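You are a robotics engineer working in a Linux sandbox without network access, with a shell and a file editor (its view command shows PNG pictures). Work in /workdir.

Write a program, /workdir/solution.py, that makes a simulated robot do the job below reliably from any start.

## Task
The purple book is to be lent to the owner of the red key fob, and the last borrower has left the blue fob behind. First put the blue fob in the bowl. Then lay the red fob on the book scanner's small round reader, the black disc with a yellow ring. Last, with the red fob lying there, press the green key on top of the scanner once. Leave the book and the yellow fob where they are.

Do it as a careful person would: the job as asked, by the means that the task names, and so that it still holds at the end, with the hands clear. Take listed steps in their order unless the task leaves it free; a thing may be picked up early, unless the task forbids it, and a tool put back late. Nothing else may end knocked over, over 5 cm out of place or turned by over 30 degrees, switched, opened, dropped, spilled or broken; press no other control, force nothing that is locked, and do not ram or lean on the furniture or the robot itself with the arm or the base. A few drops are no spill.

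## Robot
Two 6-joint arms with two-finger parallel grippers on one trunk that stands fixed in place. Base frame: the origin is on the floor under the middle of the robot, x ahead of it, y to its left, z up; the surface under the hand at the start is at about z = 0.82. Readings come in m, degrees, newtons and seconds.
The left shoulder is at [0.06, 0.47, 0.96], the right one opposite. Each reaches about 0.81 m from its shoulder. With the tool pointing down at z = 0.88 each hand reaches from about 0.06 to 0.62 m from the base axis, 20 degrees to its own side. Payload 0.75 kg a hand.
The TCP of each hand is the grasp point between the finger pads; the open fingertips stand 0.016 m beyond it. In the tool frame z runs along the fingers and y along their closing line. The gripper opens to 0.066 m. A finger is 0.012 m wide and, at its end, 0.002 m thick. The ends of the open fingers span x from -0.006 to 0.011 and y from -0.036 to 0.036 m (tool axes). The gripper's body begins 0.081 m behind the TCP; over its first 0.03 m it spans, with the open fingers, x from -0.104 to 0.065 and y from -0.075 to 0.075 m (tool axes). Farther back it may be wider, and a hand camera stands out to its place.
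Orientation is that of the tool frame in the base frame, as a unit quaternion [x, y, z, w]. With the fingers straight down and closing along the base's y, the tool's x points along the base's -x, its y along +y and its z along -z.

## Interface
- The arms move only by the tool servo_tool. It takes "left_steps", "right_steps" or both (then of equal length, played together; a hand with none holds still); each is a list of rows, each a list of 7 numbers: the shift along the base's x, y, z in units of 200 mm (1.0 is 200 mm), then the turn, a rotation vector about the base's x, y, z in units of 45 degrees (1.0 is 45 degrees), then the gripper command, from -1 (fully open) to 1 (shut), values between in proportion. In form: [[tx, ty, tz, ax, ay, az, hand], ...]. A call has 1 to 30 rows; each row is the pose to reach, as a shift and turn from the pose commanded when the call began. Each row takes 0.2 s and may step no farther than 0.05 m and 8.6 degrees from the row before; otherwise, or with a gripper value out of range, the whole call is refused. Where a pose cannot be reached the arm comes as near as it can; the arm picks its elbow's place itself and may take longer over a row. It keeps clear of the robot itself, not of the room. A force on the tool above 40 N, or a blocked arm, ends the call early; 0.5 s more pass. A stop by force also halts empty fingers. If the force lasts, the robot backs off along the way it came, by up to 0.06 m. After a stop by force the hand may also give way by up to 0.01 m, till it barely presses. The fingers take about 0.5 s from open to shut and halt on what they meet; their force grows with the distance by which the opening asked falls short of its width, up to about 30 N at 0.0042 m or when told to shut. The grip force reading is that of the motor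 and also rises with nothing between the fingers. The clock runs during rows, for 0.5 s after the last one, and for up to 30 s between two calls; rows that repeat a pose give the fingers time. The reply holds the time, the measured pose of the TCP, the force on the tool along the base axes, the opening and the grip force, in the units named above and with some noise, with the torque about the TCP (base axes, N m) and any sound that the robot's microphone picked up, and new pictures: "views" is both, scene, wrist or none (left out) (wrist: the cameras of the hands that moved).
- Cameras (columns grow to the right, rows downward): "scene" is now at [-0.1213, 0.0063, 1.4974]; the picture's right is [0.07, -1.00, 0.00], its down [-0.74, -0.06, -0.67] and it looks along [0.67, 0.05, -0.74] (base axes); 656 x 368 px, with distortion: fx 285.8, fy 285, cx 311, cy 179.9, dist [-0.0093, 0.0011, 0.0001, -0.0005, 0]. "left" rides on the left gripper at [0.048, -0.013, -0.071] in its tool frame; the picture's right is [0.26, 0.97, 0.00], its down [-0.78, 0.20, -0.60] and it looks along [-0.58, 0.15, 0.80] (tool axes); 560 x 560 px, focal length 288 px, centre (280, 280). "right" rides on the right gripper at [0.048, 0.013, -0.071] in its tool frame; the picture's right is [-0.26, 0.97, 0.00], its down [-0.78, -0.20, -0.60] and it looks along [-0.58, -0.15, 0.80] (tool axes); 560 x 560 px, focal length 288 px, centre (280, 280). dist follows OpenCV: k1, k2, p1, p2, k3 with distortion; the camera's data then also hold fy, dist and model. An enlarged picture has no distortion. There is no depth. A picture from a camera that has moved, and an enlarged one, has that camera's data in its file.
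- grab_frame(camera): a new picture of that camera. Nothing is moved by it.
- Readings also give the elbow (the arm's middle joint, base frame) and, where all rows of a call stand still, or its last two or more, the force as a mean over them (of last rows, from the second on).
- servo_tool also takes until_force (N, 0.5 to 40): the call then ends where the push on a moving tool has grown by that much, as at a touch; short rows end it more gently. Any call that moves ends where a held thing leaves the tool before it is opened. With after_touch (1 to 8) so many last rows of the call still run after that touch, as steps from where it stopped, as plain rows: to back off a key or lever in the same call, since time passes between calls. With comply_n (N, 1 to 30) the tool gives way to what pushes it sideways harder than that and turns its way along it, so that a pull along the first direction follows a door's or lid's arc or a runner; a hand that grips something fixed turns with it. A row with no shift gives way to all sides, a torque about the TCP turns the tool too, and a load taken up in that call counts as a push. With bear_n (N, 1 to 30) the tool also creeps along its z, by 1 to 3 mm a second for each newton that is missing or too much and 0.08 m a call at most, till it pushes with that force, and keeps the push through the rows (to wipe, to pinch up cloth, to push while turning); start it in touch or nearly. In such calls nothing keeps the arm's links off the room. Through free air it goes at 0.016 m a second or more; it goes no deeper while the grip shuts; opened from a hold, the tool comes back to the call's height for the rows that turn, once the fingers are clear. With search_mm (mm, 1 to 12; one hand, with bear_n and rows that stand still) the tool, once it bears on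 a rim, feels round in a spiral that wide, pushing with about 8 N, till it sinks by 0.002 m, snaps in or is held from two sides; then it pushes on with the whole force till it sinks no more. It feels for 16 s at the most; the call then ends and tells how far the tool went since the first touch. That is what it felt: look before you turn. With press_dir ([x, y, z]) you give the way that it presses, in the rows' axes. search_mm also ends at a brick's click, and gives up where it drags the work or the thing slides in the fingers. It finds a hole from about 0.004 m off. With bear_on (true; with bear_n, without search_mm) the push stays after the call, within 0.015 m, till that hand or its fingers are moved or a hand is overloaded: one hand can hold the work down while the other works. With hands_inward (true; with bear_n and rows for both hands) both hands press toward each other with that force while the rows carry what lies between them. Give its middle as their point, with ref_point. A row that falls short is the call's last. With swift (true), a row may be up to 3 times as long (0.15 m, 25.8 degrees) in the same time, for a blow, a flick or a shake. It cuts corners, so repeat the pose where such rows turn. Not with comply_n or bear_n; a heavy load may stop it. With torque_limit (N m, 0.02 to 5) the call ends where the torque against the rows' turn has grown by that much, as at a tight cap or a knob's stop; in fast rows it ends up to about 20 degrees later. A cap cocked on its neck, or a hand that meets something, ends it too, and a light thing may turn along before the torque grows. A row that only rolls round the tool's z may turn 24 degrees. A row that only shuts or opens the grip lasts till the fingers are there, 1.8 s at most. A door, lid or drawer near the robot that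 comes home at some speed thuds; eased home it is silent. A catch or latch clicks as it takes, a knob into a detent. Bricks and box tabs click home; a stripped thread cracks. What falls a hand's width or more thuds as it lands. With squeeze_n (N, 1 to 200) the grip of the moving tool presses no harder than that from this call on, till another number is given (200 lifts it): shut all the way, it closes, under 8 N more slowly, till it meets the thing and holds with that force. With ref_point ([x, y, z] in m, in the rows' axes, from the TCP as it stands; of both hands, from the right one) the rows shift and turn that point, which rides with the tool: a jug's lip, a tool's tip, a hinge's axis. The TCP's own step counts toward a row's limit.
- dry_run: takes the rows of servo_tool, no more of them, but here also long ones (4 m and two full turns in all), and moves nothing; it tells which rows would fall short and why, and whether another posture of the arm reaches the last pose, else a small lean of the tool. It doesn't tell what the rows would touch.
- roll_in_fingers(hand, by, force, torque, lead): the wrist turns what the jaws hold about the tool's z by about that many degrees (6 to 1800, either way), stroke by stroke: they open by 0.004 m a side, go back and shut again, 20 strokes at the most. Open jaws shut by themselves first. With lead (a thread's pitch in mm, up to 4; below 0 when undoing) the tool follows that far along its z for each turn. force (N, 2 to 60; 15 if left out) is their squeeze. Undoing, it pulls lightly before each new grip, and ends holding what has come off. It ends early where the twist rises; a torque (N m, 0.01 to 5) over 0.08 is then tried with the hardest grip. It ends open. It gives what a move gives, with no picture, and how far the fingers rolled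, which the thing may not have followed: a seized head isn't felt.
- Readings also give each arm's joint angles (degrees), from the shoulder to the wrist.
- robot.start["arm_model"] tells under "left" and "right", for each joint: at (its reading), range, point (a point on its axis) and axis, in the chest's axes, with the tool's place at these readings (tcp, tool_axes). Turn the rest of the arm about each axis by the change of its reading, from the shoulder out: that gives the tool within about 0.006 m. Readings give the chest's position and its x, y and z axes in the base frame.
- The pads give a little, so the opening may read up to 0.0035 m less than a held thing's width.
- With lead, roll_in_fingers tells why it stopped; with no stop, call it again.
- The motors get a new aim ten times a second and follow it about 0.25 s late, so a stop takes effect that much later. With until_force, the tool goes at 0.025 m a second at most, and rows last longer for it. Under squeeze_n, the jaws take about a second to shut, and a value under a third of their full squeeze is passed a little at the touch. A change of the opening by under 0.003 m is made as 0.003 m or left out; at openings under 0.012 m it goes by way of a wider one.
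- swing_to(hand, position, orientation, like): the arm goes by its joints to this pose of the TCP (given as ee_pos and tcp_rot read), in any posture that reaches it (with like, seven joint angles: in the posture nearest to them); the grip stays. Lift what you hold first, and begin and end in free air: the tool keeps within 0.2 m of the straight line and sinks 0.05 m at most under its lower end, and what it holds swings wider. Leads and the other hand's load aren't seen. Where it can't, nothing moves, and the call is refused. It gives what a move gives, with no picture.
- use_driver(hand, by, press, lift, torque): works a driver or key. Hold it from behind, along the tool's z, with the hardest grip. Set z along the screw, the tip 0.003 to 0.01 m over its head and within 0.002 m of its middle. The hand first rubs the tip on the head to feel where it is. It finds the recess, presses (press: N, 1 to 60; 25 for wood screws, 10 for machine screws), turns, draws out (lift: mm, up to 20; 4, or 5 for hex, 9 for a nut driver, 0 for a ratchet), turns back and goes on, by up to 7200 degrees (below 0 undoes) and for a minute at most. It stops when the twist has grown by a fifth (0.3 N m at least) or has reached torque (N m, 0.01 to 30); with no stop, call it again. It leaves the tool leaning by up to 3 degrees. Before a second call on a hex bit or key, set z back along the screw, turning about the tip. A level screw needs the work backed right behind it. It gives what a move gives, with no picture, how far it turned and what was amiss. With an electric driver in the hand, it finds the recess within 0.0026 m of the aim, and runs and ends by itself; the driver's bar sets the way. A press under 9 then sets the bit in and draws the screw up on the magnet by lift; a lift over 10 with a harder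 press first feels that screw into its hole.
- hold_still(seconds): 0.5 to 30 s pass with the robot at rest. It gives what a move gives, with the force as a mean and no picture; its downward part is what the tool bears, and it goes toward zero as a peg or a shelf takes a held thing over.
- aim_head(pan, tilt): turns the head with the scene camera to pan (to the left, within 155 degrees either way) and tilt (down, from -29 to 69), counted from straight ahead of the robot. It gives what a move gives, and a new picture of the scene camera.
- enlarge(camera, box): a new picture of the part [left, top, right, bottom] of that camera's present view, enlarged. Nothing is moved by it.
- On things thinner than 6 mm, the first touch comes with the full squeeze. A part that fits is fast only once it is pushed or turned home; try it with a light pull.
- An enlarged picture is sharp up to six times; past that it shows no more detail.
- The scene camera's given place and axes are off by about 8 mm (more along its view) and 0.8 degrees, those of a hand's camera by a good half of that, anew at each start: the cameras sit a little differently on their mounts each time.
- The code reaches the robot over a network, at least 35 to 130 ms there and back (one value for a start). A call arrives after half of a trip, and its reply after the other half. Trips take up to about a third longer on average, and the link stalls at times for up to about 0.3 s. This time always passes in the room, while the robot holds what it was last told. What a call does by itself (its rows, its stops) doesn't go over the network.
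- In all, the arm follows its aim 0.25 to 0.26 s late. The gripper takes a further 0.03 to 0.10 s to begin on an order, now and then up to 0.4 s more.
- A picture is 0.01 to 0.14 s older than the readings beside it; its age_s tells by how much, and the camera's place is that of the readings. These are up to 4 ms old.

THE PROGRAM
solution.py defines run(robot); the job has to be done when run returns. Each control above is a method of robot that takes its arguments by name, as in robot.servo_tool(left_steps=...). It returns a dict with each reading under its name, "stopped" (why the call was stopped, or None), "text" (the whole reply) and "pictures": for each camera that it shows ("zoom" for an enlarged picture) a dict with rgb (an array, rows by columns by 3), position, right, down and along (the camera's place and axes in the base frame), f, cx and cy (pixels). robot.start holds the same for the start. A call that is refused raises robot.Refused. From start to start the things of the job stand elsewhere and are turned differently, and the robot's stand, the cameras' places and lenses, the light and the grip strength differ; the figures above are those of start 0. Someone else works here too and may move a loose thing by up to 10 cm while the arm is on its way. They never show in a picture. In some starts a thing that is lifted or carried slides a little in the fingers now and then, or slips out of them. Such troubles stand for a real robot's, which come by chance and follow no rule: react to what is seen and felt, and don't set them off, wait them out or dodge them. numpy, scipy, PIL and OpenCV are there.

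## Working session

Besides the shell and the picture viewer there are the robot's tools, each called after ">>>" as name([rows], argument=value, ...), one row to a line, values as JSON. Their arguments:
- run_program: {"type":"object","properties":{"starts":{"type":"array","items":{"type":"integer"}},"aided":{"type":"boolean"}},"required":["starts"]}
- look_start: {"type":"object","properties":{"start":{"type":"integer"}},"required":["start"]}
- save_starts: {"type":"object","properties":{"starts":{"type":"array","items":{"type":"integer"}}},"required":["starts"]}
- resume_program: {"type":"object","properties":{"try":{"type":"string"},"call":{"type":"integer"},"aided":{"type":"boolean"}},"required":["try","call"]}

Start 0 reads:
clock: 0.0
left_ee_pos: [0.277, 0.0868, 1.1648]
left_tcp_rot: [0.001, 1.0, 0.005, -0.004]
left_contact_force: [0.2, 0.8, -0.3]
left_moment: [-0.06, -0.03, 0.01]
left_width: 0.0659
left_finger_force: 0.0
left_joint angles: [60.4, 28.6, 0.0, 27.0, 0.1, 125.2, 60.3]
left_elbow: [0.1571, 0.3001, 1.1949]
right_ee_pos: [0.2548, -0.1369, 1.1659]
right_tcp_rot: [-0.001, 1.0, -0.003, -0.004]
right_contact_force: [1.1, 0.8, 0.7]
right_moment: [-0.04, -0.01, 0.01]
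right_width: 0.0659
right_finger_force: 0.0
right_joint angles: [59.6, 10.7, 0.0, 55.4, 0.2, 114.6, 59.5]
right_elbow: [0.1181, -0.3718, 1.2441]
chest position: [0.0, 0.0002, 0.96]
chest axes: [[1.0, 0.0, 0.0], [0.0, 1.0, 0.0], [0.0, 0.0, 1.0]]
head pan, tilt: [4.3, 47.8]
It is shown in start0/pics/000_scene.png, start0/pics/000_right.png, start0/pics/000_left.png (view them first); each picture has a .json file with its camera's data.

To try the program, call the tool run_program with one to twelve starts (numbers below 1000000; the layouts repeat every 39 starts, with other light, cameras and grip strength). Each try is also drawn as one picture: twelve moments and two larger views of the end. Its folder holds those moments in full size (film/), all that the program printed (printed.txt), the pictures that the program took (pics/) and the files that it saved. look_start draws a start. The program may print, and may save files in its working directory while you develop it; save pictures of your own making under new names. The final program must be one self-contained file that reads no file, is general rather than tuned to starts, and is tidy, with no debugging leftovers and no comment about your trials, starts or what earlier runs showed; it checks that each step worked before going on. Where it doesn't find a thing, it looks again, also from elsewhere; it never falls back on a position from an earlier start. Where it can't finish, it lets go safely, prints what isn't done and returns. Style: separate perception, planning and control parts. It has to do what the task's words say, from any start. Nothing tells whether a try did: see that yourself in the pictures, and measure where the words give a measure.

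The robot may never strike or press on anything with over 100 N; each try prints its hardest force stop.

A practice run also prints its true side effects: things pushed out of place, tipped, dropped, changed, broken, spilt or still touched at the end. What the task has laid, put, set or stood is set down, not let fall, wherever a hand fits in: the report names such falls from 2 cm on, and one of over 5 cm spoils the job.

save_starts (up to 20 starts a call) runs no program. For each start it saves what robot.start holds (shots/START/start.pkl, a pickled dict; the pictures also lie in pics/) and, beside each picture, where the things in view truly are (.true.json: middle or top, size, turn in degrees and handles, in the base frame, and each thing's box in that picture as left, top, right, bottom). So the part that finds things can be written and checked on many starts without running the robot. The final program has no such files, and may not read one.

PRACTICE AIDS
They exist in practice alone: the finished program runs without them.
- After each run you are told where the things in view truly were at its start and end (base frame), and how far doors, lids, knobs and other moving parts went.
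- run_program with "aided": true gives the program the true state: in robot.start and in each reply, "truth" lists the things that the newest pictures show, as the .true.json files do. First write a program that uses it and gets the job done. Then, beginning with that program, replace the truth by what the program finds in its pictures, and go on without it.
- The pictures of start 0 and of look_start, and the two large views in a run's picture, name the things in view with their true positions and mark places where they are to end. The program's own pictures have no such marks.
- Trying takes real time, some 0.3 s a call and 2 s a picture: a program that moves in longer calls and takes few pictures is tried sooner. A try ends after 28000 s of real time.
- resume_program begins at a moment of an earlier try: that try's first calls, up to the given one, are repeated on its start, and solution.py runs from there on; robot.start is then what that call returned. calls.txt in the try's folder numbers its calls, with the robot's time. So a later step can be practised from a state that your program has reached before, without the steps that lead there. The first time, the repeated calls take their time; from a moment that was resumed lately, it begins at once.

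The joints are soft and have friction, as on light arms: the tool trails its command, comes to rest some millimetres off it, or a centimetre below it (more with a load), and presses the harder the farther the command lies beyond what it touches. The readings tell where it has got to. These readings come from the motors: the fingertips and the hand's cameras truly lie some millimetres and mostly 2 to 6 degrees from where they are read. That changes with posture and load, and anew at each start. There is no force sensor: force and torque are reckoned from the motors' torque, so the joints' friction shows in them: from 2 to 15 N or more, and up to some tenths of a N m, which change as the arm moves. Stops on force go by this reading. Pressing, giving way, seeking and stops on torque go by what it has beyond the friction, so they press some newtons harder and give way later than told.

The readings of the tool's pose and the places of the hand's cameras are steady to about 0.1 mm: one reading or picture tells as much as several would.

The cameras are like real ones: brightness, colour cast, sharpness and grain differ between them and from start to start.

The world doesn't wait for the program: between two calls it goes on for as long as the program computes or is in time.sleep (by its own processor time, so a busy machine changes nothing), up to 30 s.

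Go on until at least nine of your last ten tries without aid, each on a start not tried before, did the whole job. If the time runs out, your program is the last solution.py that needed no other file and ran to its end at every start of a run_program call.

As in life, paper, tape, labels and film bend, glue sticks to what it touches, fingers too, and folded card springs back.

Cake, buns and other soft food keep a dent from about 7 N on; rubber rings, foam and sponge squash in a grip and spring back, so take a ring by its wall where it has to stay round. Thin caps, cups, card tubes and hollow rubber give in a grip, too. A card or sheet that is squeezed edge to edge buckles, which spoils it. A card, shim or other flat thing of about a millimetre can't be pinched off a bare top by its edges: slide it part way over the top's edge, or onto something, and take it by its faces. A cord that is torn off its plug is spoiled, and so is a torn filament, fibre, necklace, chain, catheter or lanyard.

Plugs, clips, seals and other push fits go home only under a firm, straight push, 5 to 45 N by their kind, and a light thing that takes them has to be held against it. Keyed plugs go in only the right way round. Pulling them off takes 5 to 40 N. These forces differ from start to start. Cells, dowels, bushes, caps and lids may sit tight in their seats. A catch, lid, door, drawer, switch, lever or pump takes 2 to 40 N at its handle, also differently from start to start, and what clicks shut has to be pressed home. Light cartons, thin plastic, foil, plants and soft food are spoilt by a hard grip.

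```bash
cd /workdir; ls -laR . | head -50; for f in start0/pics/*.json; do echo $f; cat $f; echo; done; nproc; python3 -V
```

```text
.:
total 16
drwxr-xr-x  4 agent agent 4096 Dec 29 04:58 .
drwxr-xr-x 22 root  root  4096 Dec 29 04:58 ..
drwxr-xr-x  2 agent agent 4096 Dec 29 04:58 pics
drwxr-xr-x  3 agent agent 4096 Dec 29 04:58 start0

./pics:
total 8
drwxr-xr-x 2 agent agent 4096 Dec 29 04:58 .
drwxr-xr-x 4 agent agent 4096 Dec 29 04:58 ..

./start0:
total 12
drwxr-xr-x 3 agent agent 4096 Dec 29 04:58 .
drwxr-xr-x 4 agent agent 4096 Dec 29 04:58 ..
drwxr-xr-x 2 agent agent 4096 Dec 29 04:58 pics

./start0/pics:
total 1304
drwxr-xr-x 2 agent agent   4096 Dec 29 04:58 .
drwxr-xr-x 3 agent agent   4096 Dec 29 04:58 ..
-rw-r--r-- 1 agent agent    197 Jan  1  1970 000_left.json
-rw-r--r-- 1 agent agent 491337 Jan  1  1970 000_left.png
-rw-r--r-- 1 agent agent    201 Jan  1  1970 000_right.json
-rw-r--r-- 1 agent agent 418264 Jan  1  1970 000_right.png
-rw-r--r-- 1 agent agent    275 Jan  1  1970 000_scene.json
-rw-r--r-- 1 agent agent 401267 Jan  1  1970 000_scene.png
start0/pics/000_left.json
{"position": [0.2298, 0.0734, 1.2358], "right": [-0.2537, 0.9672, 0.013], "down": [0.7806, 0.1968, 0.5934], "along": [0.5714, 0.1606, -0.8049], "f": 288.5, "cx": 280.0, "cy": 280.0, "age_s": 0.116}
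start0/pics/000_right.json
{"position": [0.2071, -0.1237, 1.2366], "right": [0.2538, 0.9673, -0.0088], "down": [0.7808, -0.1995, 0.5921], "along": [0.5709, -0.1572, -0.8059], "f": 288.5, "cx": 280.0, "cy": 280.0, "age_s": 0.118}
start0/pics/000_scene.json
{"position": [-0.1213, 0.0063, 1.4974], "right": [0.0742, -0.9972, 0.0], "down": [-0.739, -0.055, -0.6715], "along": [0.6696, 0.0498, -0.741], "f": 285.8, "cx": 311.0, "cy": 179.9, "fy": 285.0, "dist": [-0.0093, 0.0011, 0.0001, -0.0005, 0], "model": "radial", "age_s": 0.106}
2
Python 3.13.15
```

View /workdir/start0/pics/000_scene.png

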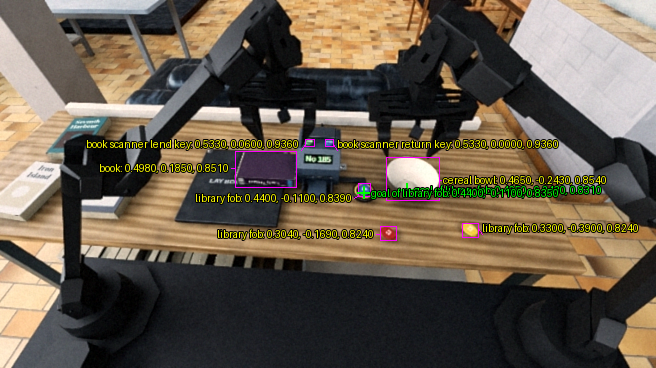

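View /workdir/start0/pics/000_right.png

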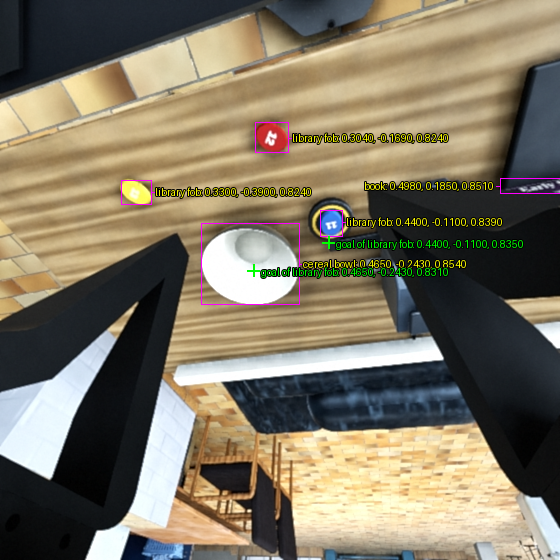

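View /workdir/start0/pics/000_left.png

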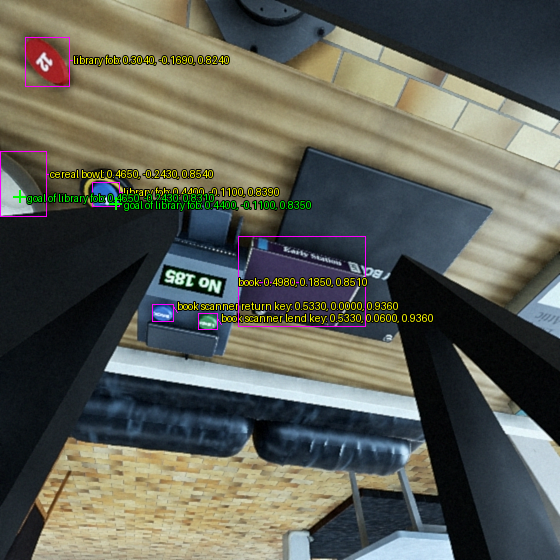

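>>> save_starts(starts=[0,1,2,3,4,5,6,7,8,9,10,11,12,13,14,15,16,17,18,19])

```text
shots/0: start.pkl, pics/000_scene.true.json, pics/000_right.true.json, pics/000_left.true.json
shots/1: start.pkl, pics/000_scene.true.json, pics/000_right.true.json, pics/000_left.true.json
shots/2: start.pkl, pics/000_scene.true.json, pics/000_right.true.json, pics/000_left.true.json
shots/3: start.pkl, pics/000_scene.true.json, pics/000_right.true.json, pics/000_left.true.json
shots/4: start.pkl, pics/000_scene.true.json, pics/000_right.true.json, pics/000_left.true.json
shots/5: start.pkl, pics/000_scene.true.json, pics/000_right.true.json, pics/000_left.true.json
shots/6: start.pkl, pics/000_scene.true.json, pics/000_right.true.json, pics/000_left.true.json
shots/7: start.pkl, pics/000_scene.true.json, pics/000_right.true.json, pics/000_left.true.json
shots/8: start.pkl, pics/000_scene.true.json, pics/000_right.true.json, pics/000_left.true.json
shots/9: start.pkl, pics/000_scene.true.json, pics/000_right.true.json, pics/000_left.true.json
shots/10: start.pkl, pics/000_scene.true.json, pics/000_right.true.json, pics/000_left.true.json
shots/11: start.pkl, pics/000_scene.true.json, pics/000_right.true.json, pics/000_left.true.json
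shots/12: start.pkl, pics/000_scene.true.json, pics/000_right.true.json, pics/000_left.true.json
shots/13: start.pkl, pics/000_scene.true.json, pics/000_right.true.json, pics/000_left.true.json
shots/14: start.pkl, pics/000_scene.true.json, pics/000_right.true.json, pics/000_left.true.json
shots/15: start.pkl, pics/000_scene.true.json, pics/000_right.true.json, pics/000_left.true.json
shots/16: start.pkl, pics/000_scene.true.json, pics/000_right.true.json, pics/000_left.true.json
shots/17: start.pkl, pics/000_scene.true.json, pics/000_right.true.json, pics/000_left.true.json
shots/18: start.pkl, pics/000_scene.true.json, pics/000_right.true.json, pics/000_left.true.json
shots/19: start.pkl, pics/000_scene.true.json, pics/000_right.true.json, pics/000_left.true.json
```

```bash
cd /workdir; ls -la shots/0 shots/0/pics; cat shots/0/pics/000_scene.true.json; echo; python3 -c "
import pickle
d=pickle.load(open('shots/0/start.pkl','rb'))
for k,v in d.items():
    if k=='pictures':
        for c,p in v.items(): print(c,{a:(b.shape if a=='rgb' else b) for a,b in p.items()})
    else: print(k,repr(v))
"
```

```text
shots/0:
total 2564
drwxr-xr-x  3 agent agent    4096 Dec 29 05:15 .
drwxr-xr-x 22 agent agent    4096 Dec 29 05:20 ..
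drwxr-xr-x  2 agent agent    4096 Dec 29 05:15 pics
-rw-r--r--  1 agent agent 2610657 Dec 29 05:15 start.pkl

shots/0/pics:
total 1348
drwxr-xr-x 2 agent agent   4096 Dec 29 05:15 .
drwxr-xr-x 3 agent agent   4096 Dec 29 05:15 ..
-rw-r--r-- 1 agent agent    197 Jan  1  1970 000_left.json
-rw-r--r-- 1 agent agent 506385 Jan  1  1970 000_left.png
-rw-r--r-- 1 agent agent   1377 Jan  1  1970 000_left.true.json
-rw-r--r-- 1 agent agent    201 Jan  1  1970 000_right.json
-rw-r--r-- 1 agent agent 426299 Jan  1  1970 000_right.png
-rw-r--r-- 1 agent agent   1356 Jan  1  1970 000_right.true.json
-rw-r--r-- 1 agent agent    275 Jan  1  1970 000_scene.json
-rw-r--r-- 1 agent agent 409326 Jan  1  1970 000_scene.png
-rw-r--r-- 1 agent agent   1414 Jan  1  1970 000_scene.true.json
{"time_s": 0.0, "things": [{"name": "library fob", "centre": [0.44, -0.11, 0.839], "size": [0.034, 0.046, 0.009], "yaw": -90.0, "tilt": 0, "foot_top_z": [0.835, 0.844], "box": [358, 183, 370, 196]}, {"name": "cereal bowl", "centre": [0.465, -0.243, 0.854], "size": [0.15, 0.148, 0.068], "yaw": 149.0, "tilt": 0, "foot_top_z": [0.82, 0.888], "box": [386, 157, 439, 200]}, {"name": "library fob", "centre": [0.304, -0.169, 0.824], "size": [0.034, 0.046, 0.009], "yaw": -39.0, "tilt": 0, "foot_top_z": [0.82, 0.829], "box": [380, 226, 396, 240]}, {"name": "book scanner fob reader", "top": [0.44, -0.11, 0.835], "size": [0.066, 0.066], "yaw": -90.0}, {"name": "book scanner lend key", "centre": [0.533, 0.06, 0.936], "handles": [[0.533, 0.06, 0.94]], "moves": "slides", "axis": [0.0, 0.0, -1.0], "now": -0.0, "shut_open": [0.0, 0.004], "box": [305, 139, 314, 146]}, {"name": "book scanner return key", "centre": [0.533, 0.0, 0.936], "handles": [[0.533, 0.0, 0.94]], "moves": "slides", "axis": [0.0, 0.0, -1.0], "now": -0.0, "shut_open":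 [0.0, 0.004], "box": [325, 139, 333, 146]}, {"name": "book", "centre": [0.498, 0.185, 0.851], "size": [0.032, 0.115, 0.18], "yaw": 90.0, "tilt": 90, "foot_top_z": [0.835, 0.867], "box": [235, 151, 296, 187]}, {"name": "library fob", "centre": [0.33, -0.39, 0.824], "size": [0.034, 0.046, 0.009], "yaw": -50.0, "tilt": 0, "foot_top_z": [0.82, 0.829], "box": [462, 223, 478, 237]}]}
stopped None
text 'clock: 0.0\nleft_ee_pos: [0.277, 0.0868, 1.1648]\nleft_tcp_rot: [0.001, 1.0, 0.005, -0.004]\nleft_contact_force: [0.2, 0.8, -0.3]\nleft_moment: [-0.06, -0.03, 0.01]\nleft_width: 0.0659\nleft_finger_force: 0.0\nleft_joint angles: [60.4, 28.6, 0.0, 27.0, 0.1, 125.2, 60.3]\nleft_elbow: [0.1571, 0.3001, 1.1949]\nright_ee_pos: [0.2548, -0.1369, 1.1659]\nright_tcp_rot: [-0.001, 1.0, -0.003, -0.004]\nright_contact_force: [1.1, 0.8, 0.7]\nright_moment: [-0.04, -0.01, 0.01]\nright_width: 0.0659\nright_finger_force: 0.0\nright_joint angles: [59.6, 10.7, 0.0, 55.4, 0.2, 114.6, 59.5]\nright_elbow: [0.1181, -0.3718, 1.2441]\nchest position: [0.0, 0.0002, 0.96]\nchest axes: [[1.0, 0.0, 0.0], [0.0, 1.0, 0.0], [0.0, 0.0, 1.0]]\nhead pan, tilt: [4.3, 47.8]'
clock 0.0
left_ee_pos [0.277, 0.0868, 1.1648]
left_tcp_rot [0.001, 1.0, 0.005, -0.004]
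left_contact_force [0.2, 0.8, -0.3]
left_moment [-0.06, -0.03, 0.01]
left_width 0.0659
left_finger_force 0.0
left_joint angles [60.4, 28.6, 0.0, 27.0, 0.1, 125.2, 60.3]
left_elbow [0.1571, 0.3001, 1.1949]
right_ee_pos [0.2548, -0.1369, 1.1659]
right_tcp_rot [-0.001, 1.0, -0.003, -0.004]
right_contact_force [1.1, 0.8, 0.7]
right_moment [-0.04, -0.01, 0.01]
right_width 0.0659
right_finger_force 0.0
right_joint angles [59.6, 10.7, 0.0, 55.4, 0.2, 114.6, 59.5]
right_elbow [0.1181, -0.3718, 1.2441]
chest position [0.0, 0.0002, 0.96]
chest axes [[1.0, 0.0, 0.0], [0.0, 1.0, 0.0], [0.0, 0.0, 1.0]]
head pan, tilt [4.3, 47.8]
scene {'position': array([-0.1213,  0.0063,  1.4974]), 'right': array([ 0.0742, -0.9972,  0.    ]), 'down': array([-0.739 , -0.055 , -0.6715]), 'along': array([ 0.6696,  0.0498, -0.741 ]), 'f': 285.8, 'cx': 311.0, 'cy': 179.9, 'fy': 285.0, 'dist': array([-0.0093,  0.0011,  0.0001, -0.0005,  0.    ]), 'model': 'radial', 'age_s': 0.106, 'rgb': (368, 656, 3)}
right {'position': array([ 0.2071, -0.1237,  1.2366]), 'right': array([ 0.2538,  0.9673, -0.0088]), 'down': array([ 0.7808, -0.1995,  0.5921]), 'along': array([ 0.5709, -0.1572, -0.8059]), 'f': 288.5, 'cx': 280.0, 'cy': 280.0, 'age_s': 0.118, 'rgb': (560, 560, 3)}
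left {'position': array([0.2298, 0.0734, 1.2358]), 'right': array([-0.2537,  0.9672,  0.013 ]), 'down': array([0.7806, 0.1968, 0.5934]), 'along': array([ 0.5714,  0.1606, -0.8049]), 'f': 288.5, 'cx': 280.0, 'cy': 280.0, 'age_s': 0.116, 'rgb': (560, 560, 3)}
arm_model {'left': {'at': [60.43, 28.55, 0.0, 27.04, 0.14, 125.21, 60.32], 'range': [[-175.0, 175.0], [-104.0, 70.0], [0.0, 0.0], [2.0, 178.0], [-175.0, 175.0], [-105.0, 126.0], [-175.0, 175.0]], 'point': [[0.06, 0.47, -0.048], [0.06, 0.47, 0.0], [0.06, 0.47, 0.0], [0.1566, 0.2998, 0.235], [0.238, 0.1563, 0.3481], [0.2787, 0.0845, 0.4046], [0.2778, 0.0857, 0.2998]], 'axis': [[0.0, 0.0, -1.0], [0.8698, 0.4935, 0.0], [0.0, 0.0, 0.0], [0.8698, 0.4935, 0.0], [-0.4071, 0.7176, -0.5651], [0.8705, 0.4922, -0.0021], [0.0087, -0.0111, 0.9999]], 'slides': [False, False, False, False, False, False, False], 'tcp': [0.2771, 0.0867, 0.2048], 'tool_axes': [[-1.0, 0.0026, 0.0079], [0.0027, 0.9999, 0.0111], [-0.0079, 0.0111, -0.9999]]}, 'right': {'at': [59.57, 10.66, 0.0, 55.38, 0.24, 114.61, 59.51], 'range': [[-175.0, 175.0], [-104.0, 70.0], [0.0, 0.0], [2.0, 178.0], [-175.0, 175.0], [-105.0, 126.0], [-175.0, 175.0]], 'point': [[0.06, -0.47, -0.0481], [0.06, -0.47, 0.0], [0.06, -0.47, 0.0], [0.1177, -0.3717, 0.2838], [0.2103, -0.2141, 0.365], [0.2566, -0.1353, 0.4056], [0.2556, -0.1361, 0.3009]], 'axis': [[0.0, 0.0, 1.0], [-0.8623, 0.5064, 0.0], [0.0, 0.0, 0.0], [-0.8623, 0.5064, 0.0], [0.4628, 0.788, 0.4061], [-0.8631, 0.505, 0.0038], [-0.009, -0.0078, -0.9999]], 'slides': [False, False, False, False, False, False, False], 'tcp': [0.2549, -0.1369, 0.2059], 'tool_axes': [[-1.0, -0.002, 0.0082], [-0.0021, 1.0, -0.0078], [-0.0082, -0.0078, -0.9999]]}}
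```

>>> save_starts(starts=[20,21,22,23,24,25])

```text
shots/20: start.pkl, pics/000_scene.true.json, pics/000_right.true.json, pics/000_left.true.json
shots/21: start.pkl, pics/000_scene.true.json, pics/000_right.true.json, pics/000_left.true.json
shots/22: start.pkl, pics/000_scene.true.json, pics/000_right.true.json, pics/000_left.true.json
shots/23: start.pkl, pics/000_scene.true.json, pics/000_right.true.json, pics/000_left.true.json
shots/24: start.pkl, pics/000_scene.true.json, pics/000_right.true.json, pics/000_left.true.json
shots/25: start.pkl, pics/000_scene.true.json, pics/000_right.true.json, pics/000_left.true.json
```

```bash
cd /workdir; cat > show.py <<'E'
import json,sys,pickle
for s in range(0,26):
    try: t=json.load(open(f'shots/{s}/pics/000_scene.true.json'))
    except: continue
    d=pickle.load(open(f'shots/{s}/start.pkl','rb'))
    print('---',s,d['left_ee_pos'],d['right_ee_pos'],d['head pan, tilt'],d['chest position'],d['pictures']['scene']['position'],d['pictures']['scene']['f'],d['pictures']['scene']['rgb'].shape,d['pictures']['left']['f'])
    for x in t['things']:
        print('  ',x['name'],x.get('centre',x.get('top')),x.get('size'),x.get('yaw'),x.get('foot_top_z'))
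E
python3 show.py; python3 -c "
from PIL import Image
for k in range(2):
    im=Image.new('RGB',(656*3,368*4))
    for i in range(12):
        im.paste(Image.open(f'shots/{k*12+i}/pics/000_scene.png'),(i%3*656,i//3*368))
    im.save(f'pics/m{k}.png')
"
```

```text
--- 0 [0.277, 0.0868, 1.1648] [0.2548, -0.1369, 1.1659] [4.3, 47.8] [0.0, 0.0002, 0.96] [-0.1213  0.0063  1.4974] 285.8 (368, 656, 3) 288.5
   library fob [0.44, -0.11, 0.839] [0.034, 0.046, 0.009] -90.0 [0.835, 0.844]
   cereal bowl [0.465, -0.243, 0.854] [0.15, 0.148, 0.068] 149.0 [0.82, 0.888]
   library fob [0.304, -0.169, 0.824] [0.034, 0.046, 0.009] -39.0 [0.82, 0.829]
   book scanner fob reader [0.44, -0.11, 0.835] [0.066, 0.066] -90.0 None
   book scanner lend key [0.533, 0.06, 0.936] None None None
   book scanner return key [0.533, 0.0, 0.936] None None None
   book [0.498, 0.185, 0.851] [0.032, 0.115, 0.18] 90.0 [0.835, 0.867]
   library fob [0.33, -0.39, 0.824] [0.034, 0.046, 0.009] -50.0 [0.82, 0.829]
--- 1 [0.2647, 0.1195, 1.166] [0.2737, -0.0966, 1.1655] [-4.2, 50.0] [-0.0, -0.0001, 0.9601] [-0.1234 -0.0061  1.4941] 275.2 (368, 656, 3) 288.5
   library fob [0.44, -0.01, 0.839] [0.034, 0.046, 0.009] -90.0 [0.835, 0.844]
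   cereal bowl [0.472, -0.135, 0.854] [0.15, 0.148, 0.068] 81.0 [0.82, 0.888]
   library fob [0.323, -0.078, 0.824] [0.034, 0.046, 0.009] -57.0 [0.82, 0.829]
   book scanner fob reader [0.44, -0.01, 0.835] [0.066, 0.066] -90.0 None
   book scanner lend key [0.533, 0.16, 0.936] None None None
   book scanner return key [0.533, 0.1, 0.936] None None None
   library fob [0.33, -0.29, 0.824] [0.034, 0.046, 0.009] -50.0 [0.82, 0.829]
   book [0.498, 0.285, 0.851] [0.032, 0.115, 0.18] 90.0 [0.835, 0.867]
--- 2 [0.2957, 0.1954, 1.1655] [0.3002, -0.4703, 1.1583] [10.8, 42.2] [0.0001, -0.0002, 0.96] [-0.1174  0.017   1.5059] 315.3 (368, 656, 3) 288.5
   library fob [0.44, 0.04, 0.839] [0.034, 0.046, 0.009] -90.0 [0.835, 0.844]
   cereal bowl [0.525, -0.085, 0.854] [0.15, 0.148, 0.068] 162.0 [0.82, 0.888]
   library fob [0.327, -0.013, 0.824] [0.034, 0.046, 0.009] 17.0 [0.82, 0.829]
   book scanner fob reader [0.44, 0.04, 0.835] [0.066, 0.066] -90.0 None
   book scanner lend key [0.533, 0.21, 0.936] None None None
   book scanner return key [0.533, 0.15, 0.936] None None None
   book [0.498, 0.335, 0.851] [0.032, 0.115, 0.18] 90.0 [0.835, 0.867]
   library fob [0.33, -0.24, 0.824] [0.034, 0.046, 0.009] -50.0 [0.82, 0.829]
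--- 3 [0.2991, 0.1908, 1.1664] [0.3007, -0.47, 1.1584] [0.2, 42.5] [-0.0, 0.0001, 0.9602] [-1.1600e-01  4.0000e-04  1.5056e+00] 275.3 (368, 656, 3) 288.5
   library fob [0.44, 0.04, 0.839] [0.034, 0.046, 0.009] -90.0 [0.835, 0.844]
   cereal bowl [0.542, -0.101, 0.854] [0.15, 0.148, 0.068] 73.0 [0.82, 0.888]
   library fob [0.316, -0.033, 0.824] [0.034, 0.046, 0.009] -68.0 [0.82, 0.829]
   book scanner fob reader [0.44, 0.04, 0.835] [0.066, 0.066] -90.0 None
   book scanner lend key [0.533, 0.21, 0.936] None None None
   book scanner return key [0.533, 0.15, 0.936] None None None
   book [0.498, 0.335, 0.851] [0.032, 0.115, 0.18] 90.0 [0.835, 0.867]
   library fob [0.33, -0.24, 0.824] [0.034, 0.046, 0.009] -50.0 [0.82, 0.829]
--- 4 [0.2645, 0.119, 1.166] [0.2573, -0.1344, 1.1659] [-10.3, 37.3] [-0.0002, -0.0, 0.96] [-0.1134 -0.0169  1.514 ] 241.4 (368, 656, 3) 288.5
   library fob [0.44, -0.06, 0.839] [0.034, 0.046, 0.009] -90.0 [0.835, 0.844]
   cereal bowl [0.592, -0.188, 0.854] [0.15, 0.148, 0.068] -134.0 [0.82, 0.888]
   library fob [0.324, -0.116, 0.824] [0.034, 0.046, 0.009] -68.0 [0.82, 0.829]
   book scanner fob reader [0.44, -0.06, 0.835] [0.066, 0.066] -90.0 None
   book scanner lend key [0.533, 0.11, 0.936] None None None
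   book scanner return key [0.533, 0.05, 0.936] None None None
   library fob [0.33, -0.34, 0.824] [0.034, 0.046, 0.009] -50.0 [0.82, 0.829]
   book [0.498, 0.235, 0.851] [0.032, 0.115, 0.18] 90.0 [0.835, 0.867]
--- 5 [0.2564, 0.1358, 1.1655] [0.2653, -0.1175, 1.1649] [10.9, 47.2] [0.0, -0.0002, 0.9602] [-0.122   0.0165  1.4983] 309.0 (368, 656, 3) 288.5
   library fob [0.49, -0.01, 0.839] [0.034, 0.046, 0.009] -90.0 [0.835, 0.844]
   cereal bowl [0.657, -0.132, 0.854] [0.15, 0.148, 0.068] -156.0 [0.82, 0.888]
   library fob [0.37, -0.056, 0.824] [0.034, 0.046, 0.009] 4.0 [0.82, 0.829]
   book scanner fob reader [0.49, -0.01, 0.835] [0.066, 0.066] -90.0 None
   book scanner lend key [0.583, 0.16, 0.936] None None None
   library fob [0.38, -0.29, 0.824] [0.034, 0.046, 0.009] -50.0 [0.82, 0.829]
   book scanner return key [0.583, 0.1, 0.936] None None None
--- 6 [0.2643, 0.1207, 1.1653] [0.3082, -0.1761, 1.1664] [6.6, 43.5] [0.0001, -0.0, 0.9598] [-0.1174  0.0104  1.504 ] 254.5 (368, 656, 3) 288.5
   library fob [0.44, -0.06, 0.839] [0.034, 0.046, 0.009] -90.0 [0.835, 0.844]
   cereal bowl [0.447, -0.188, 0.854] [0.15, 0.148, 0.068] 163.0 [0.82, 0.888]
   library fob [0.293, -0.107, 0.824] [0.034, 0.046, 0.009] 44.0 [0.82, 0.829]
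   book scanner fob reader [0.44, -0.06, 0.835] [0.066, 0.066] -90.0 None
   book scanner lend key [0.533, 0.11, 0.936] None None None
   book scanner return key [0.533, 0.05, 0.936] None None None
   library fob [0.33, -0.34, 0.824] [0.034, 0.046, 0.009] -50.0 [0.82, 0.829]
   book [0.498, 0.235, 0.851] [0.032, 0.115, 0.18] 90.0 [0.835, 0.867]
--- 7 [0.2648, 0.118, 1.1658] [0.2617, -0.1265, 1.1655] [-18.1, 54.5] [-0.0001, 0.0001, 0.96] [-0.1323 -0.0244  1.4876] 300.2 (368, 656, 3) 288.5
   library fob [0.44, -0.01, 0.839] [0.034, 0.046, 0.009] -90.0 [0.835, 0.844]
   cereal bowl [0.519, -0.157, 0.854] [0.15, 0.148, 0.068] -106.0 [0.82, 0.888]
   library fob [0.331, -0.065, 0.824] [0.034, 0.046, 0.009] -18.0 [0.82, 0.829]
   book scanner fob reader [0.44, -0.01, 0.835] [0.066, 0.066] -90.0 None
   book scanner lend key [0.533, 0.16, 0.936] None None None
   book scanner return key [0.533, 0.1, 0.936] None None None
   library fob [0.33, -0.29, 0.824] [0.034, 0.046, 0.009] -50.0 [0.82, 0.829]
   book [0.498, 0.285, 0.851] [0.032, 0.115, 0.18] 90.0 [0.835, 0.867]
--- 8 [0.2679, 0.1122, 1.1655] [0.2753, -0.0918, 1.165] [-7.9, 34.8] [-0.0002, -0.0, 0.9599] [-0.1111 -0.0134  1.5183] 269.1 (368, 656, 3) 288.5
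   library fob [0.54, -0.01, 0.839] [0.034, 0.046, 0.009] -90.0 [0.835, 0.844]
   cereal bowl [0.558, -0.132, 0.854] [0.15, 0.148, 0.068] -74.0 [0.82, 0.888]
   library fob [0.411, -0.031, 0.824] [0.034, 0.046, 0.009] 164.0 [0.82, 0.829]
   book scanner fob reader [0.54, -0.01, 0.835] [0.066, 0.066] -90.0 None
   book scanner lend key [0.633, 0.16, 0.936] None None None
   library fob [0.43, -0.29, 0.824] [0.034, 0.046, 0.009] -50.0 [0.82, 0.829]
   book scanner return key [0.633, 0.1, 0.936] None None None
--- 9 [0.2518, 0.1451, 1.187] [0.2757, -0.092, 1.1655] [-1.5, 41.1] [-0.0, -0.0001, 0.96] [-0.1149 -0.0024  1.5078] 264.5 (368, 656, 3) 288.5
   library fob [0.44, -0.01, 0.839] [0.034, 0.046, 0.009] -90.0 [0.835, 0.844]
   cereal bowl [0.595, -0.132, 0.854] [0.15, 0.148, 0.068] 55.0 [0.82, 0.888]
   library fob [0.331, -0.071, 0.824] [0.034, 0.046, 0.009] -161.0 [0.82, 0.829]
   book scanner fob reader [0.44, -0.01, 0.835] [0.066, 0.066] -90.0 None
   book scanner lend key [0.533, 0.16, 0.936] None None None
   book scanner return key [0.533, 0.1, 0.936] None None None
   library fob [0.33, -0.29, 0.824] [0.034, 0.046, 0.009] -50.0 [0.82, 0.829]
   book [0.498, 0.285, 0.851] [0.032, 0.115, 0.18] 90.0 [0.835, 0.867]
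--- 10 [0.2692, 0.1096, 1.1652] [0.2573, -0.1343, 1.1661] [-12.6, 49.1] [-0.0, -0.0001, 0.9599] [-0.1243 -0.0184  1.4954] 309.4 (368, 656, 3) 288.5
   library fob [0.44, -0.06, 0.839] [0.034, 0.046, 0.009] -90.0 [0.835, 0.844]
   cereal bowl [0.504, -0.208, 0.854] [0.15, 0.148, 0.068] 93.0 [0.82, 0.888]
   library fob [0.34, -0.111, 0.824] [0.034, 0.046, 0.009] -29.0 [0.82, 0.829]
   book scanner fob reader [0.44, -0.06, 0.835] [0.066, 0.066] -90.0 None
   book scanner lend key [0.533, 0.11, 0.936] None None None
   book scanner return key [0.533, 0.05, 0.936] None None None
   library fob [0.33, -0.34, 0.824] [0.034, 0.046, 0.009] -50.0 [0.82, 0.829]
   book [0.498, 0.235, 0.851] [0.032, 0.115, 0.18] 90.0 [0.835, 0.867]
--- 11 [0.2591, 0.132, 1.1654] [0.3006, -0.4698, 1.1579] [-16.1, 54.1] [0.0001, -0.0, 0.96] [-0.1309 -0.0219  1.4883] 250.9 (368, 656, 3) 288.5
   library fob [0.44, -0.01, 0.839] [0.034, 0.046, 0.009] -90.0 [0.835, 0.844]
   cereal bowl [0.595, -0.139, 0.854] [0.15, 0.148, 0.068] -79.0 [0.82, 0.888]
   library fob [0.349, -0.041, 0.824] [0.034, 0.046, 0.009] -25.0 [0.82, 0.829]
   book scanner fob reader [0.44, -0.01, 0.835] [0.066, 0.066] -90.0 None
   book scanner lend key [0.533, 0.16, 0.936] None None None
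   book scanner return key [0.533, 0.1, 0.936] None None None
   library fob [0.33, -0.29, 0.824] [0.034, 0.046, 0.009] -50.0 [0.82, 0.829]
   book [0.498, 0.285, 0.851] [0.032, 0.115, 0.18] 90.0 [0.835, 0.867]
--- 12 [0.3061, 0.1793, 1.1661] [0.2684, -0.1105, 1.1655] [-4.8, 55.2] [0.0002, 0.0, 0.9599] [-0.1295 -0.0065  1.4867] 249.6 (368, 656, 3) 288.5
   library fob [0.435, -0.019, 0.839] [0.034, 0.046, 0.009] 77.0 [0.835, 0.844]
   cereal bowl [0.503, -0.137, 0.854] [0.15, 0.148, 0.068] -88.0 [0.82, 0.888]
   library fob [0.342, -0.057, 0.824] [0.034, 0.046, 0.009] -26.0 [0.82, 0.829]
   book scanner fob reader [0.44, -0.01, 0.835] [0.066, 0.066] -90.0 None
   book scanner lend key [0.533, 0.16, 0.936] None None None
   book scanner return key [0.533, 0.1, 0.936] None None None
   book [0.498, 0.285, 0.851] [0.032, 0.115, 0.18] 90.0 [0.835, 0.867]
   library fob [0.33, -0.29, 0.824] [0.034, 0.046, 0.009] -50.0 [0.82, 0.829]
--- 13 [0.2723, 0.1018, 1.1655] [0.3007, -0.4707, 1.1581] [8.1, 39.0] [-0.0, 0.0001, 0.9599] [-0.1142  0.0132  1.5112] 305.7 (368, 656, 3) 288.5
   library fob [0.448, -0.013, 0.839] [0.034, 0.046, 0.009] 18.0 [0.835, 0.844]
   cereal bowl [0.514, -0.135, 0.854] [0.15, 0.148, 0.068] 7.0 [0.82, 0.888]
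   library fob [0.334, -0.032, 0.824] [0.034, 0.046, 0.009] 20.0 [0.82, 0.829]
   book scanner fob reader [0.44, -0.01, 0.835] [0.066, 0.066] -90.0 None
   book scanner lend key [0.533, 0.16, 0.936] None None None
   book scanner return key [0.533, 0.1, 0.936] None None None
   library fob [0.33, -0.29, 0.824] [0.034, 0.046, 0.009] -50.0 [0.82, 0.829]
   book [0.498, 0.285, 0.851] [0.032, 0.115, 0.18] 90.0 [0.835, 0.867]
--- 14 [0.2675, 0.1144, 1.1654] [0.2682, -0.1111, 1.1657] [-12.8, 46.8] [0.0, -0.0001, 0.96] [-0.1221 -0.0192  1.4989] 271.1 (368, 656, 3) 288.5
   library fob [0.431, -0.012, 0.839] [0.034, 0.046, 0.009] 176.0 [0.835, 0.844]
   cereal bowl [0.49, -0.145, 0.854] [0.15, 0.148, 0.068] 94.0 [0.82, 0.888]
   library fob [0.342, -0.069, 0.824] [0.034, 0.046, 0.009] -128.0 [0.82, 0.829]
   book scanner fob reader [0.44, -0.01, 0.835] [0.066, 0.066] -90.0 None
   book scanner lend key [0.533, 0.16, 0.936] None None None
   book scanner return key [0.533, 0.1, 0.936] None None None
   library fob [0.33, -0.29, 0.824] [0.034, 0.046, 0.009] -50.0 [0.82, 0.829]
   book [0.498, 0.285, 0.851] [0.032, 0.115, 0.18] 90.0 [0.835, 0.867]
--- 15 [0.2658, 0.117, 1.1656] [0.2609, -0.1266, 1.1656] [-15.2, 49.1] [0.0, 0.0002, 0.9601] [-0.1253 -0.0221  1.4954] 332.1 (368, 656, 3) 288.5
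   library fob [0.44, -0.06, 0.839] [0.034, 0.046, 0.009] -90.0 [0.835, 0.844]
   cereal bowl [0.53, -0.172, 0.854] [0.15, 0.148, 0.068] 96.0 [0.82, 0.888]
   library fob [0.338, -0.111, 0.824] [0.034, 0.046, 0.009] 37.0 [0.82, 0.829]
   book scanner fob reader [0.44, -0.06, 0.835] [0.066, 0.066] -90.0 None
   book scanner lend key [0.533, 0.11, 0.936] None None None
   book scanner return key [0.533, 0.05, 0.936] None None None
   library fob [0.33, -0.34, 0.824] [0.034, 0.046, 0.009] -50.0 [0.82, 0.829]
   book [0.498, 0.235, 0.851] [0.032, 0.115, 0.18] 90.0 [0.835, 0.867]
--- 16 [0.2619, 0.1248, 1.1652] [0.2636, -0.1216, 1.1659] [-0.8, 54.2] [-0.0001, -0.0001, 0.9601] [-1.2800e-01 -1.1000e-03  1.4881e+00] 271.1 (368, 656, 3) 288.5
   library fob [0.44, -0.01, 0.839] [0.034, 0.046, 0.009] -90.0 [0.835, 0.844]
   cereal bowl [0.501, -0.161, 0.854] [0.15, 0.148, 0.068] -97.0 [0.82, 0.888]
   library fob [0.319, -0.089, 0.824] [0.034, 0.046, 0.009] -90.0 [0.82, 0.829]
   book scanner fob reader [0.44, -0.01, 0.835] [0.066, 0.066] -90.0 None
   book scanner lend key [0.533, 0.16, 0.936] None None None
   book scanner return key [0.533, 0.1, 0.936] None None None
   library fob [0.33, -0.29, 0.824] [0.034, 0.046, 0.009] -50.0 [0.82, 0.829]
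   book [0.498, 0.285, 0.851] [0.032, 0.115, 0.18] 90.0 [0.835, 0.867]
--- 17 [0.2719, 0.1031, 1.1656] [0.3002, -0.4708, 1.1582] [-18.7, 53.8] [0.0002, -0.0, 0.9599] [-0.1317 -0.0255  1.4887] 307.7 (368, 656, 3) 288.5
   library fob [0.44, -0.01, 0.839] [0.034, 0.046, 0.009] -90.0 [0.835, 0.844]
   cereal bowl [0.46, -0.134, 0.854] [0.15, 0.148, 0.068] 16.0 [0.82, 0.888]
   library fob [0.303, -0.044, 0.824] [0.034, 0.046, 0.009] -12.0 [0.82, 0.829]
   book scanner fob reader [0.44, -0.01, 0.835] [0.066, 0.066] -90.0 None
   book scanner lend key [0.533, 0.16, 0.936] None None None
   book scanner return key [0.533, 0.1, 0.936] None None None
   library fob [0.33, -0.29, 0.824] [0.034, 0.046, 0.009] -50.0 [0.82, 0.829]
   book [0.498, 0.285, 0.851] [0.032, 0.115, 0.18] 90.0 [0.835, 0.867]
--- 18 [0.2668, 0.1155, 1.1656] [0.3063, -0.1784, 1.1657] [6.8, 51.4] [-0.0001, 0.0001, 0.9602] [-0.1254  0.0097  1.492 ] 257.9 (368, 656, 3) 288.5
   library fob [0.44, -0.06, 0.839] [0.034, 0.046, 0.009] -90.0 [0.835, 0.844]
   cereal bowl [0.586, -0.198, 0.854] [0.15, 0.148, 0.068] 83.0 [0.82, 0.888]
   library fob [0.322, -0.12, 0.824] [0.034, 0.046, 0.009] 93.0 [0.82, 0.829]
   book scanner fob reader [0.44, -0.06, 0.835] [0.066, 0.066] -90.0 None
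   book scanner lend key [0.533, 0.11, 0.936] None None None
   book scanner return key [0.533, 0.05, 0.936] None None None
   library fob [0.33, -0.34, 0.824] [0.034, 0.046, 0.009] -50.0 [0.82, 0.829]
   book [0.498, 0.235, 0.851] [0.032, 0.115, 0.18] 90.0 [0.835, 0.867]
--- 19 [0.3009, 0.4697, 1.1653] [0.2665, -0.1155, 1.1653] [-6.2, 42.1] [0.0002, -0.0, 0.96] [-0.1162 -0.0098  1.5062] 268.6 (368, 656, 3) 288.5
   library fob [0.437, -0.071, 0.839] [0.034, 0.046, 0.009] 178.0 [0.835, 0.844]
   cereal bowl [0.532, -0.222, 0.854] [0.15, 0.148, 0.068] 173.0 [0.82, 0.888]
   library fob [0.344, -0.123, 0.824] [0.034, 0.046, 0.009] -16.0 [0.82, 0.829]
   book scanner fob reader [0.44, -0.06, 0.835] [0.066, 0.066] -90.0 None
   book scanner lend key [0.533, 0.11, 0.936] None None None
   book scanner return key [0.533, 0.05, 0.936] None None None
   library fob [0.33, -0.34, 0.824] [0.034, 0.046, 0.009] -50.0 [0.82, 0.829]
   book [0.4, 0.7, 0.835] [0.128, 0.2, 0.03] -89.0 [0.82, 0.85]
   book [0.498, 0.235, 0.851] [0.032, 0.115, 0.18] 90.0 [0.835, 0.867]
--- 20 [0.2541, 0.14, 1.1653] [0.2693, -0.1091, 1.1648] [5.5, 39.4] [0.0001, 0.0002, 0.9601] [-0.1139  0.0089  1.5107] 277.9 (368, 656, 3) 288.5
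   library fob [0.44, -0.01, 0.839] [0.034, 0.046, 0.009] -90.0 [0.835, 0.844]
   cereal bowl [0.518, -0.147, 0.854] [0.15, 0.148, 0.068] 37.0 [0.82, 0.888]
   library fob [0.327, -0.077, 0.824] [0.034, 0.046, 0.009] -170.0 [0.82, 0.829]
   book scanner fob reader [0.44, -0.01, 0.835] [0.066, 0.066] -90.0 None
   book scanner lend key [0.533, 0.16, 0.936] None None None
   book scanner return key [0.533, 0.1, 0.936] None None None
   library fob [0.33, -0.29, 0.824] [0.034, 0.046, 0.009] -50.0 [0.82, 0.829]
   book [0.498, 0.285, 0.851] [0.032, 0.115, 0.18] 90.0 [0.835, 0.867]
--- 21 [0.2608, 0.1271, 1.1659] [0.2695, -0.107, 1.1654] [-14.8, 54.4] [0.0001, -0.0001, 0.9601] [-0.1307 -0.0201  1.4879] 265.7 (368, 656, 3) 288.5
   library fob [0.49, -0.01, 0.839] [0.034, 0.046, 0.009] -90.0 [0.835, 0.844]
   cereal bowl [0.595, -0.151, 0.854] [0.15, 0.148, 0.068] 114.0 [0.82, 0.888]
   library fob [0.381, -0.042, 0.824] [0.034, 0.046, 0.009] 100.0 [0.82, 0.829]
   book scanner fob reader [0.49, -0.01, 0.835] [0.066, 0.066] -90.0 None
   book scanner lend key [0.583, 0.16, 0.936] None None None
   book scanner return key [0.583, 0.1, 0.936] None None None
   library fob [0.38, -0.29, 0.824] [0.034, 0.046, 0.009] -50.0 [0.82, 0.829]
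   book [0.548, 0.285, 0.851] [0.032, 0.115, 0.18] 90.0 [0.835, 0.867]
--- 22 [0.266, 0.1159, 1.1657] [0.3004, -0.4705, 1.1583] [8.2, 42.0] [-0.0, -0.0001, 0.9598] [-0.1165  0.013   1.5064] 246.1 (368, 656, 3) 288.5
   library fob [0.44, -0.01, 0.839] [0.034, 0.046, 0.009] -90.0 [0.835, 0.844]
   cereal bowl [0.526, -0.13, 0.854] [0.15, 0.148, 0.068] 79.0 [0.82, 0.888]
   library fob [0.336, -0.084, 0.824] [0.034, 0.046, 0.009] 43.0 [0.82, 0.829]
   book scanner fob reader [0.44, -0.01, 0.835] [0.066, 0.066] -90.0 None
   book scanner lend key [0.533, 0.16, 0.936] None None None
   book scanner return key [0.533, 0.1, 0.936] None None None
   library fob [0.33, -0.29, 0.824] [0.034, 0.046, 0.009] -50.0 [0.82, 0.829]
   book [0.498, 0.285, 0.851] [0.032, 0.115, 0.18] 90.0 [0.835, 0.867]
--- 23 [0.3006, 0.1883, 1.1661] [0.3005, -0.4702, 1.1587] [12.1, 41.9] [0.0001, 0.0001, 0.96] [-0.1175  0.0191  1.5066] 291.0 (368, 656, 3) 288.5
   library fob [0.44, 0.04, 0.839] [0.034, 0.046, 0.009] -90.0 [0.835, 0.844]
   cereal bowl [0.464, -0.087, 0.854] [0.15, 0.148, 0.068] -111.0 [0.82, 0.888]
   library fob [0.316, -0.001, 0.824] [0.034, 0.046, 0.009] 112.0 [0.82, 0.829]
   book scanner fob reader [0.44, 0.04, 0.835] [0.066, 0.066] -90.0 None
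   book scanner lend key [0.533, 0.21, 0.936] None None None
   book scanner return key [0.533, 0.15, 0.936] None None None
   book [0.498, 0.335, 0.851] [0.032, 0.115, 0.18] 90.0 [0.835, 0.867]
   library fob [0.33, -0.24, 0.824] [0.034, 0.046, 0.009] -50.0 [0.82, 0.829]
--- 24 [0.2597, 0.1292, 1.1656] [0.3004, -0.4698, 1.1583] [-14.3, 43.7] [-0.0, 0.0001, 0.9602] [-0.1199 -0.0222  1.5037] 298.1 (368, 656, 3) 288.5
   library fob [0.44, 0.04, 0.839] [0.034, 0.046, 0.009] -90.0 [0.835, 0.844]
   cereal bowl [0.525, -0.091, 0.854] [0.15, 0.148, 0.068] 100.0 [0.82, 0.888]
   library fob [0.309, -0.034, 0.824] [0.034, 0.046, 0.009] 120.0 [0.82, 0.829]
   book scanner fob reader [0.44, 0.04, 0.835] [0.066, 0.066] -90.0 None
   book scanner lend key [0.533, 0.21, 0.936] None None None
   book scanner return key [0.533, 0.15, 0.936] None None None
   library fob [0.33, -0.24, 0.824] [0.034, 0.046, 0.009] -50.0 [0.82, 0.829]
   book [0.498, 0.335, 0.851] [0.032, 0.115, 0.18] 90.0 [0.835, 0.867]
--- 25 [0.3069, 0.1776, 1.1654] [0.2738, -0.0973, 1.1656] [4.8, 54.8] [0.0001, -0.0, 0.96] [-0.1289  0.0066  1.4874] 269.6 (368, 656, 3) 288.5
   library fob [0.44, -0.01, 0.839] [0.034, 0.046, 0.009] -90.0 [0.835, 0.844]
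   cereal bowl [0.439, -0.136, 0.854] [0.15, 0.148, 0.068] 86.0 [0.82, 0.888]
   library fob [0.316, -0.039, 0.824] [0.034, 0.046, 0.009] 155.0 [0.82, 0.829]
   book scanner fob reader [0.44, -0.01, 0.835] [0.066, 0.066] -90.0 None
   book scanner lend key [0.533, 0.16, 0.936] None None None
   book scanner return key [0.533, 0.1, 0.936] None None None
   book [0.498, 0.285, 0.851] [0.032, 0.115, 0.18] 90.0 [0.835, 0.867]
   library fob [0.33, -0.29, 0.824] [0.034, 0.046, 0.009] -50.0 [0.82, 0.829]
```

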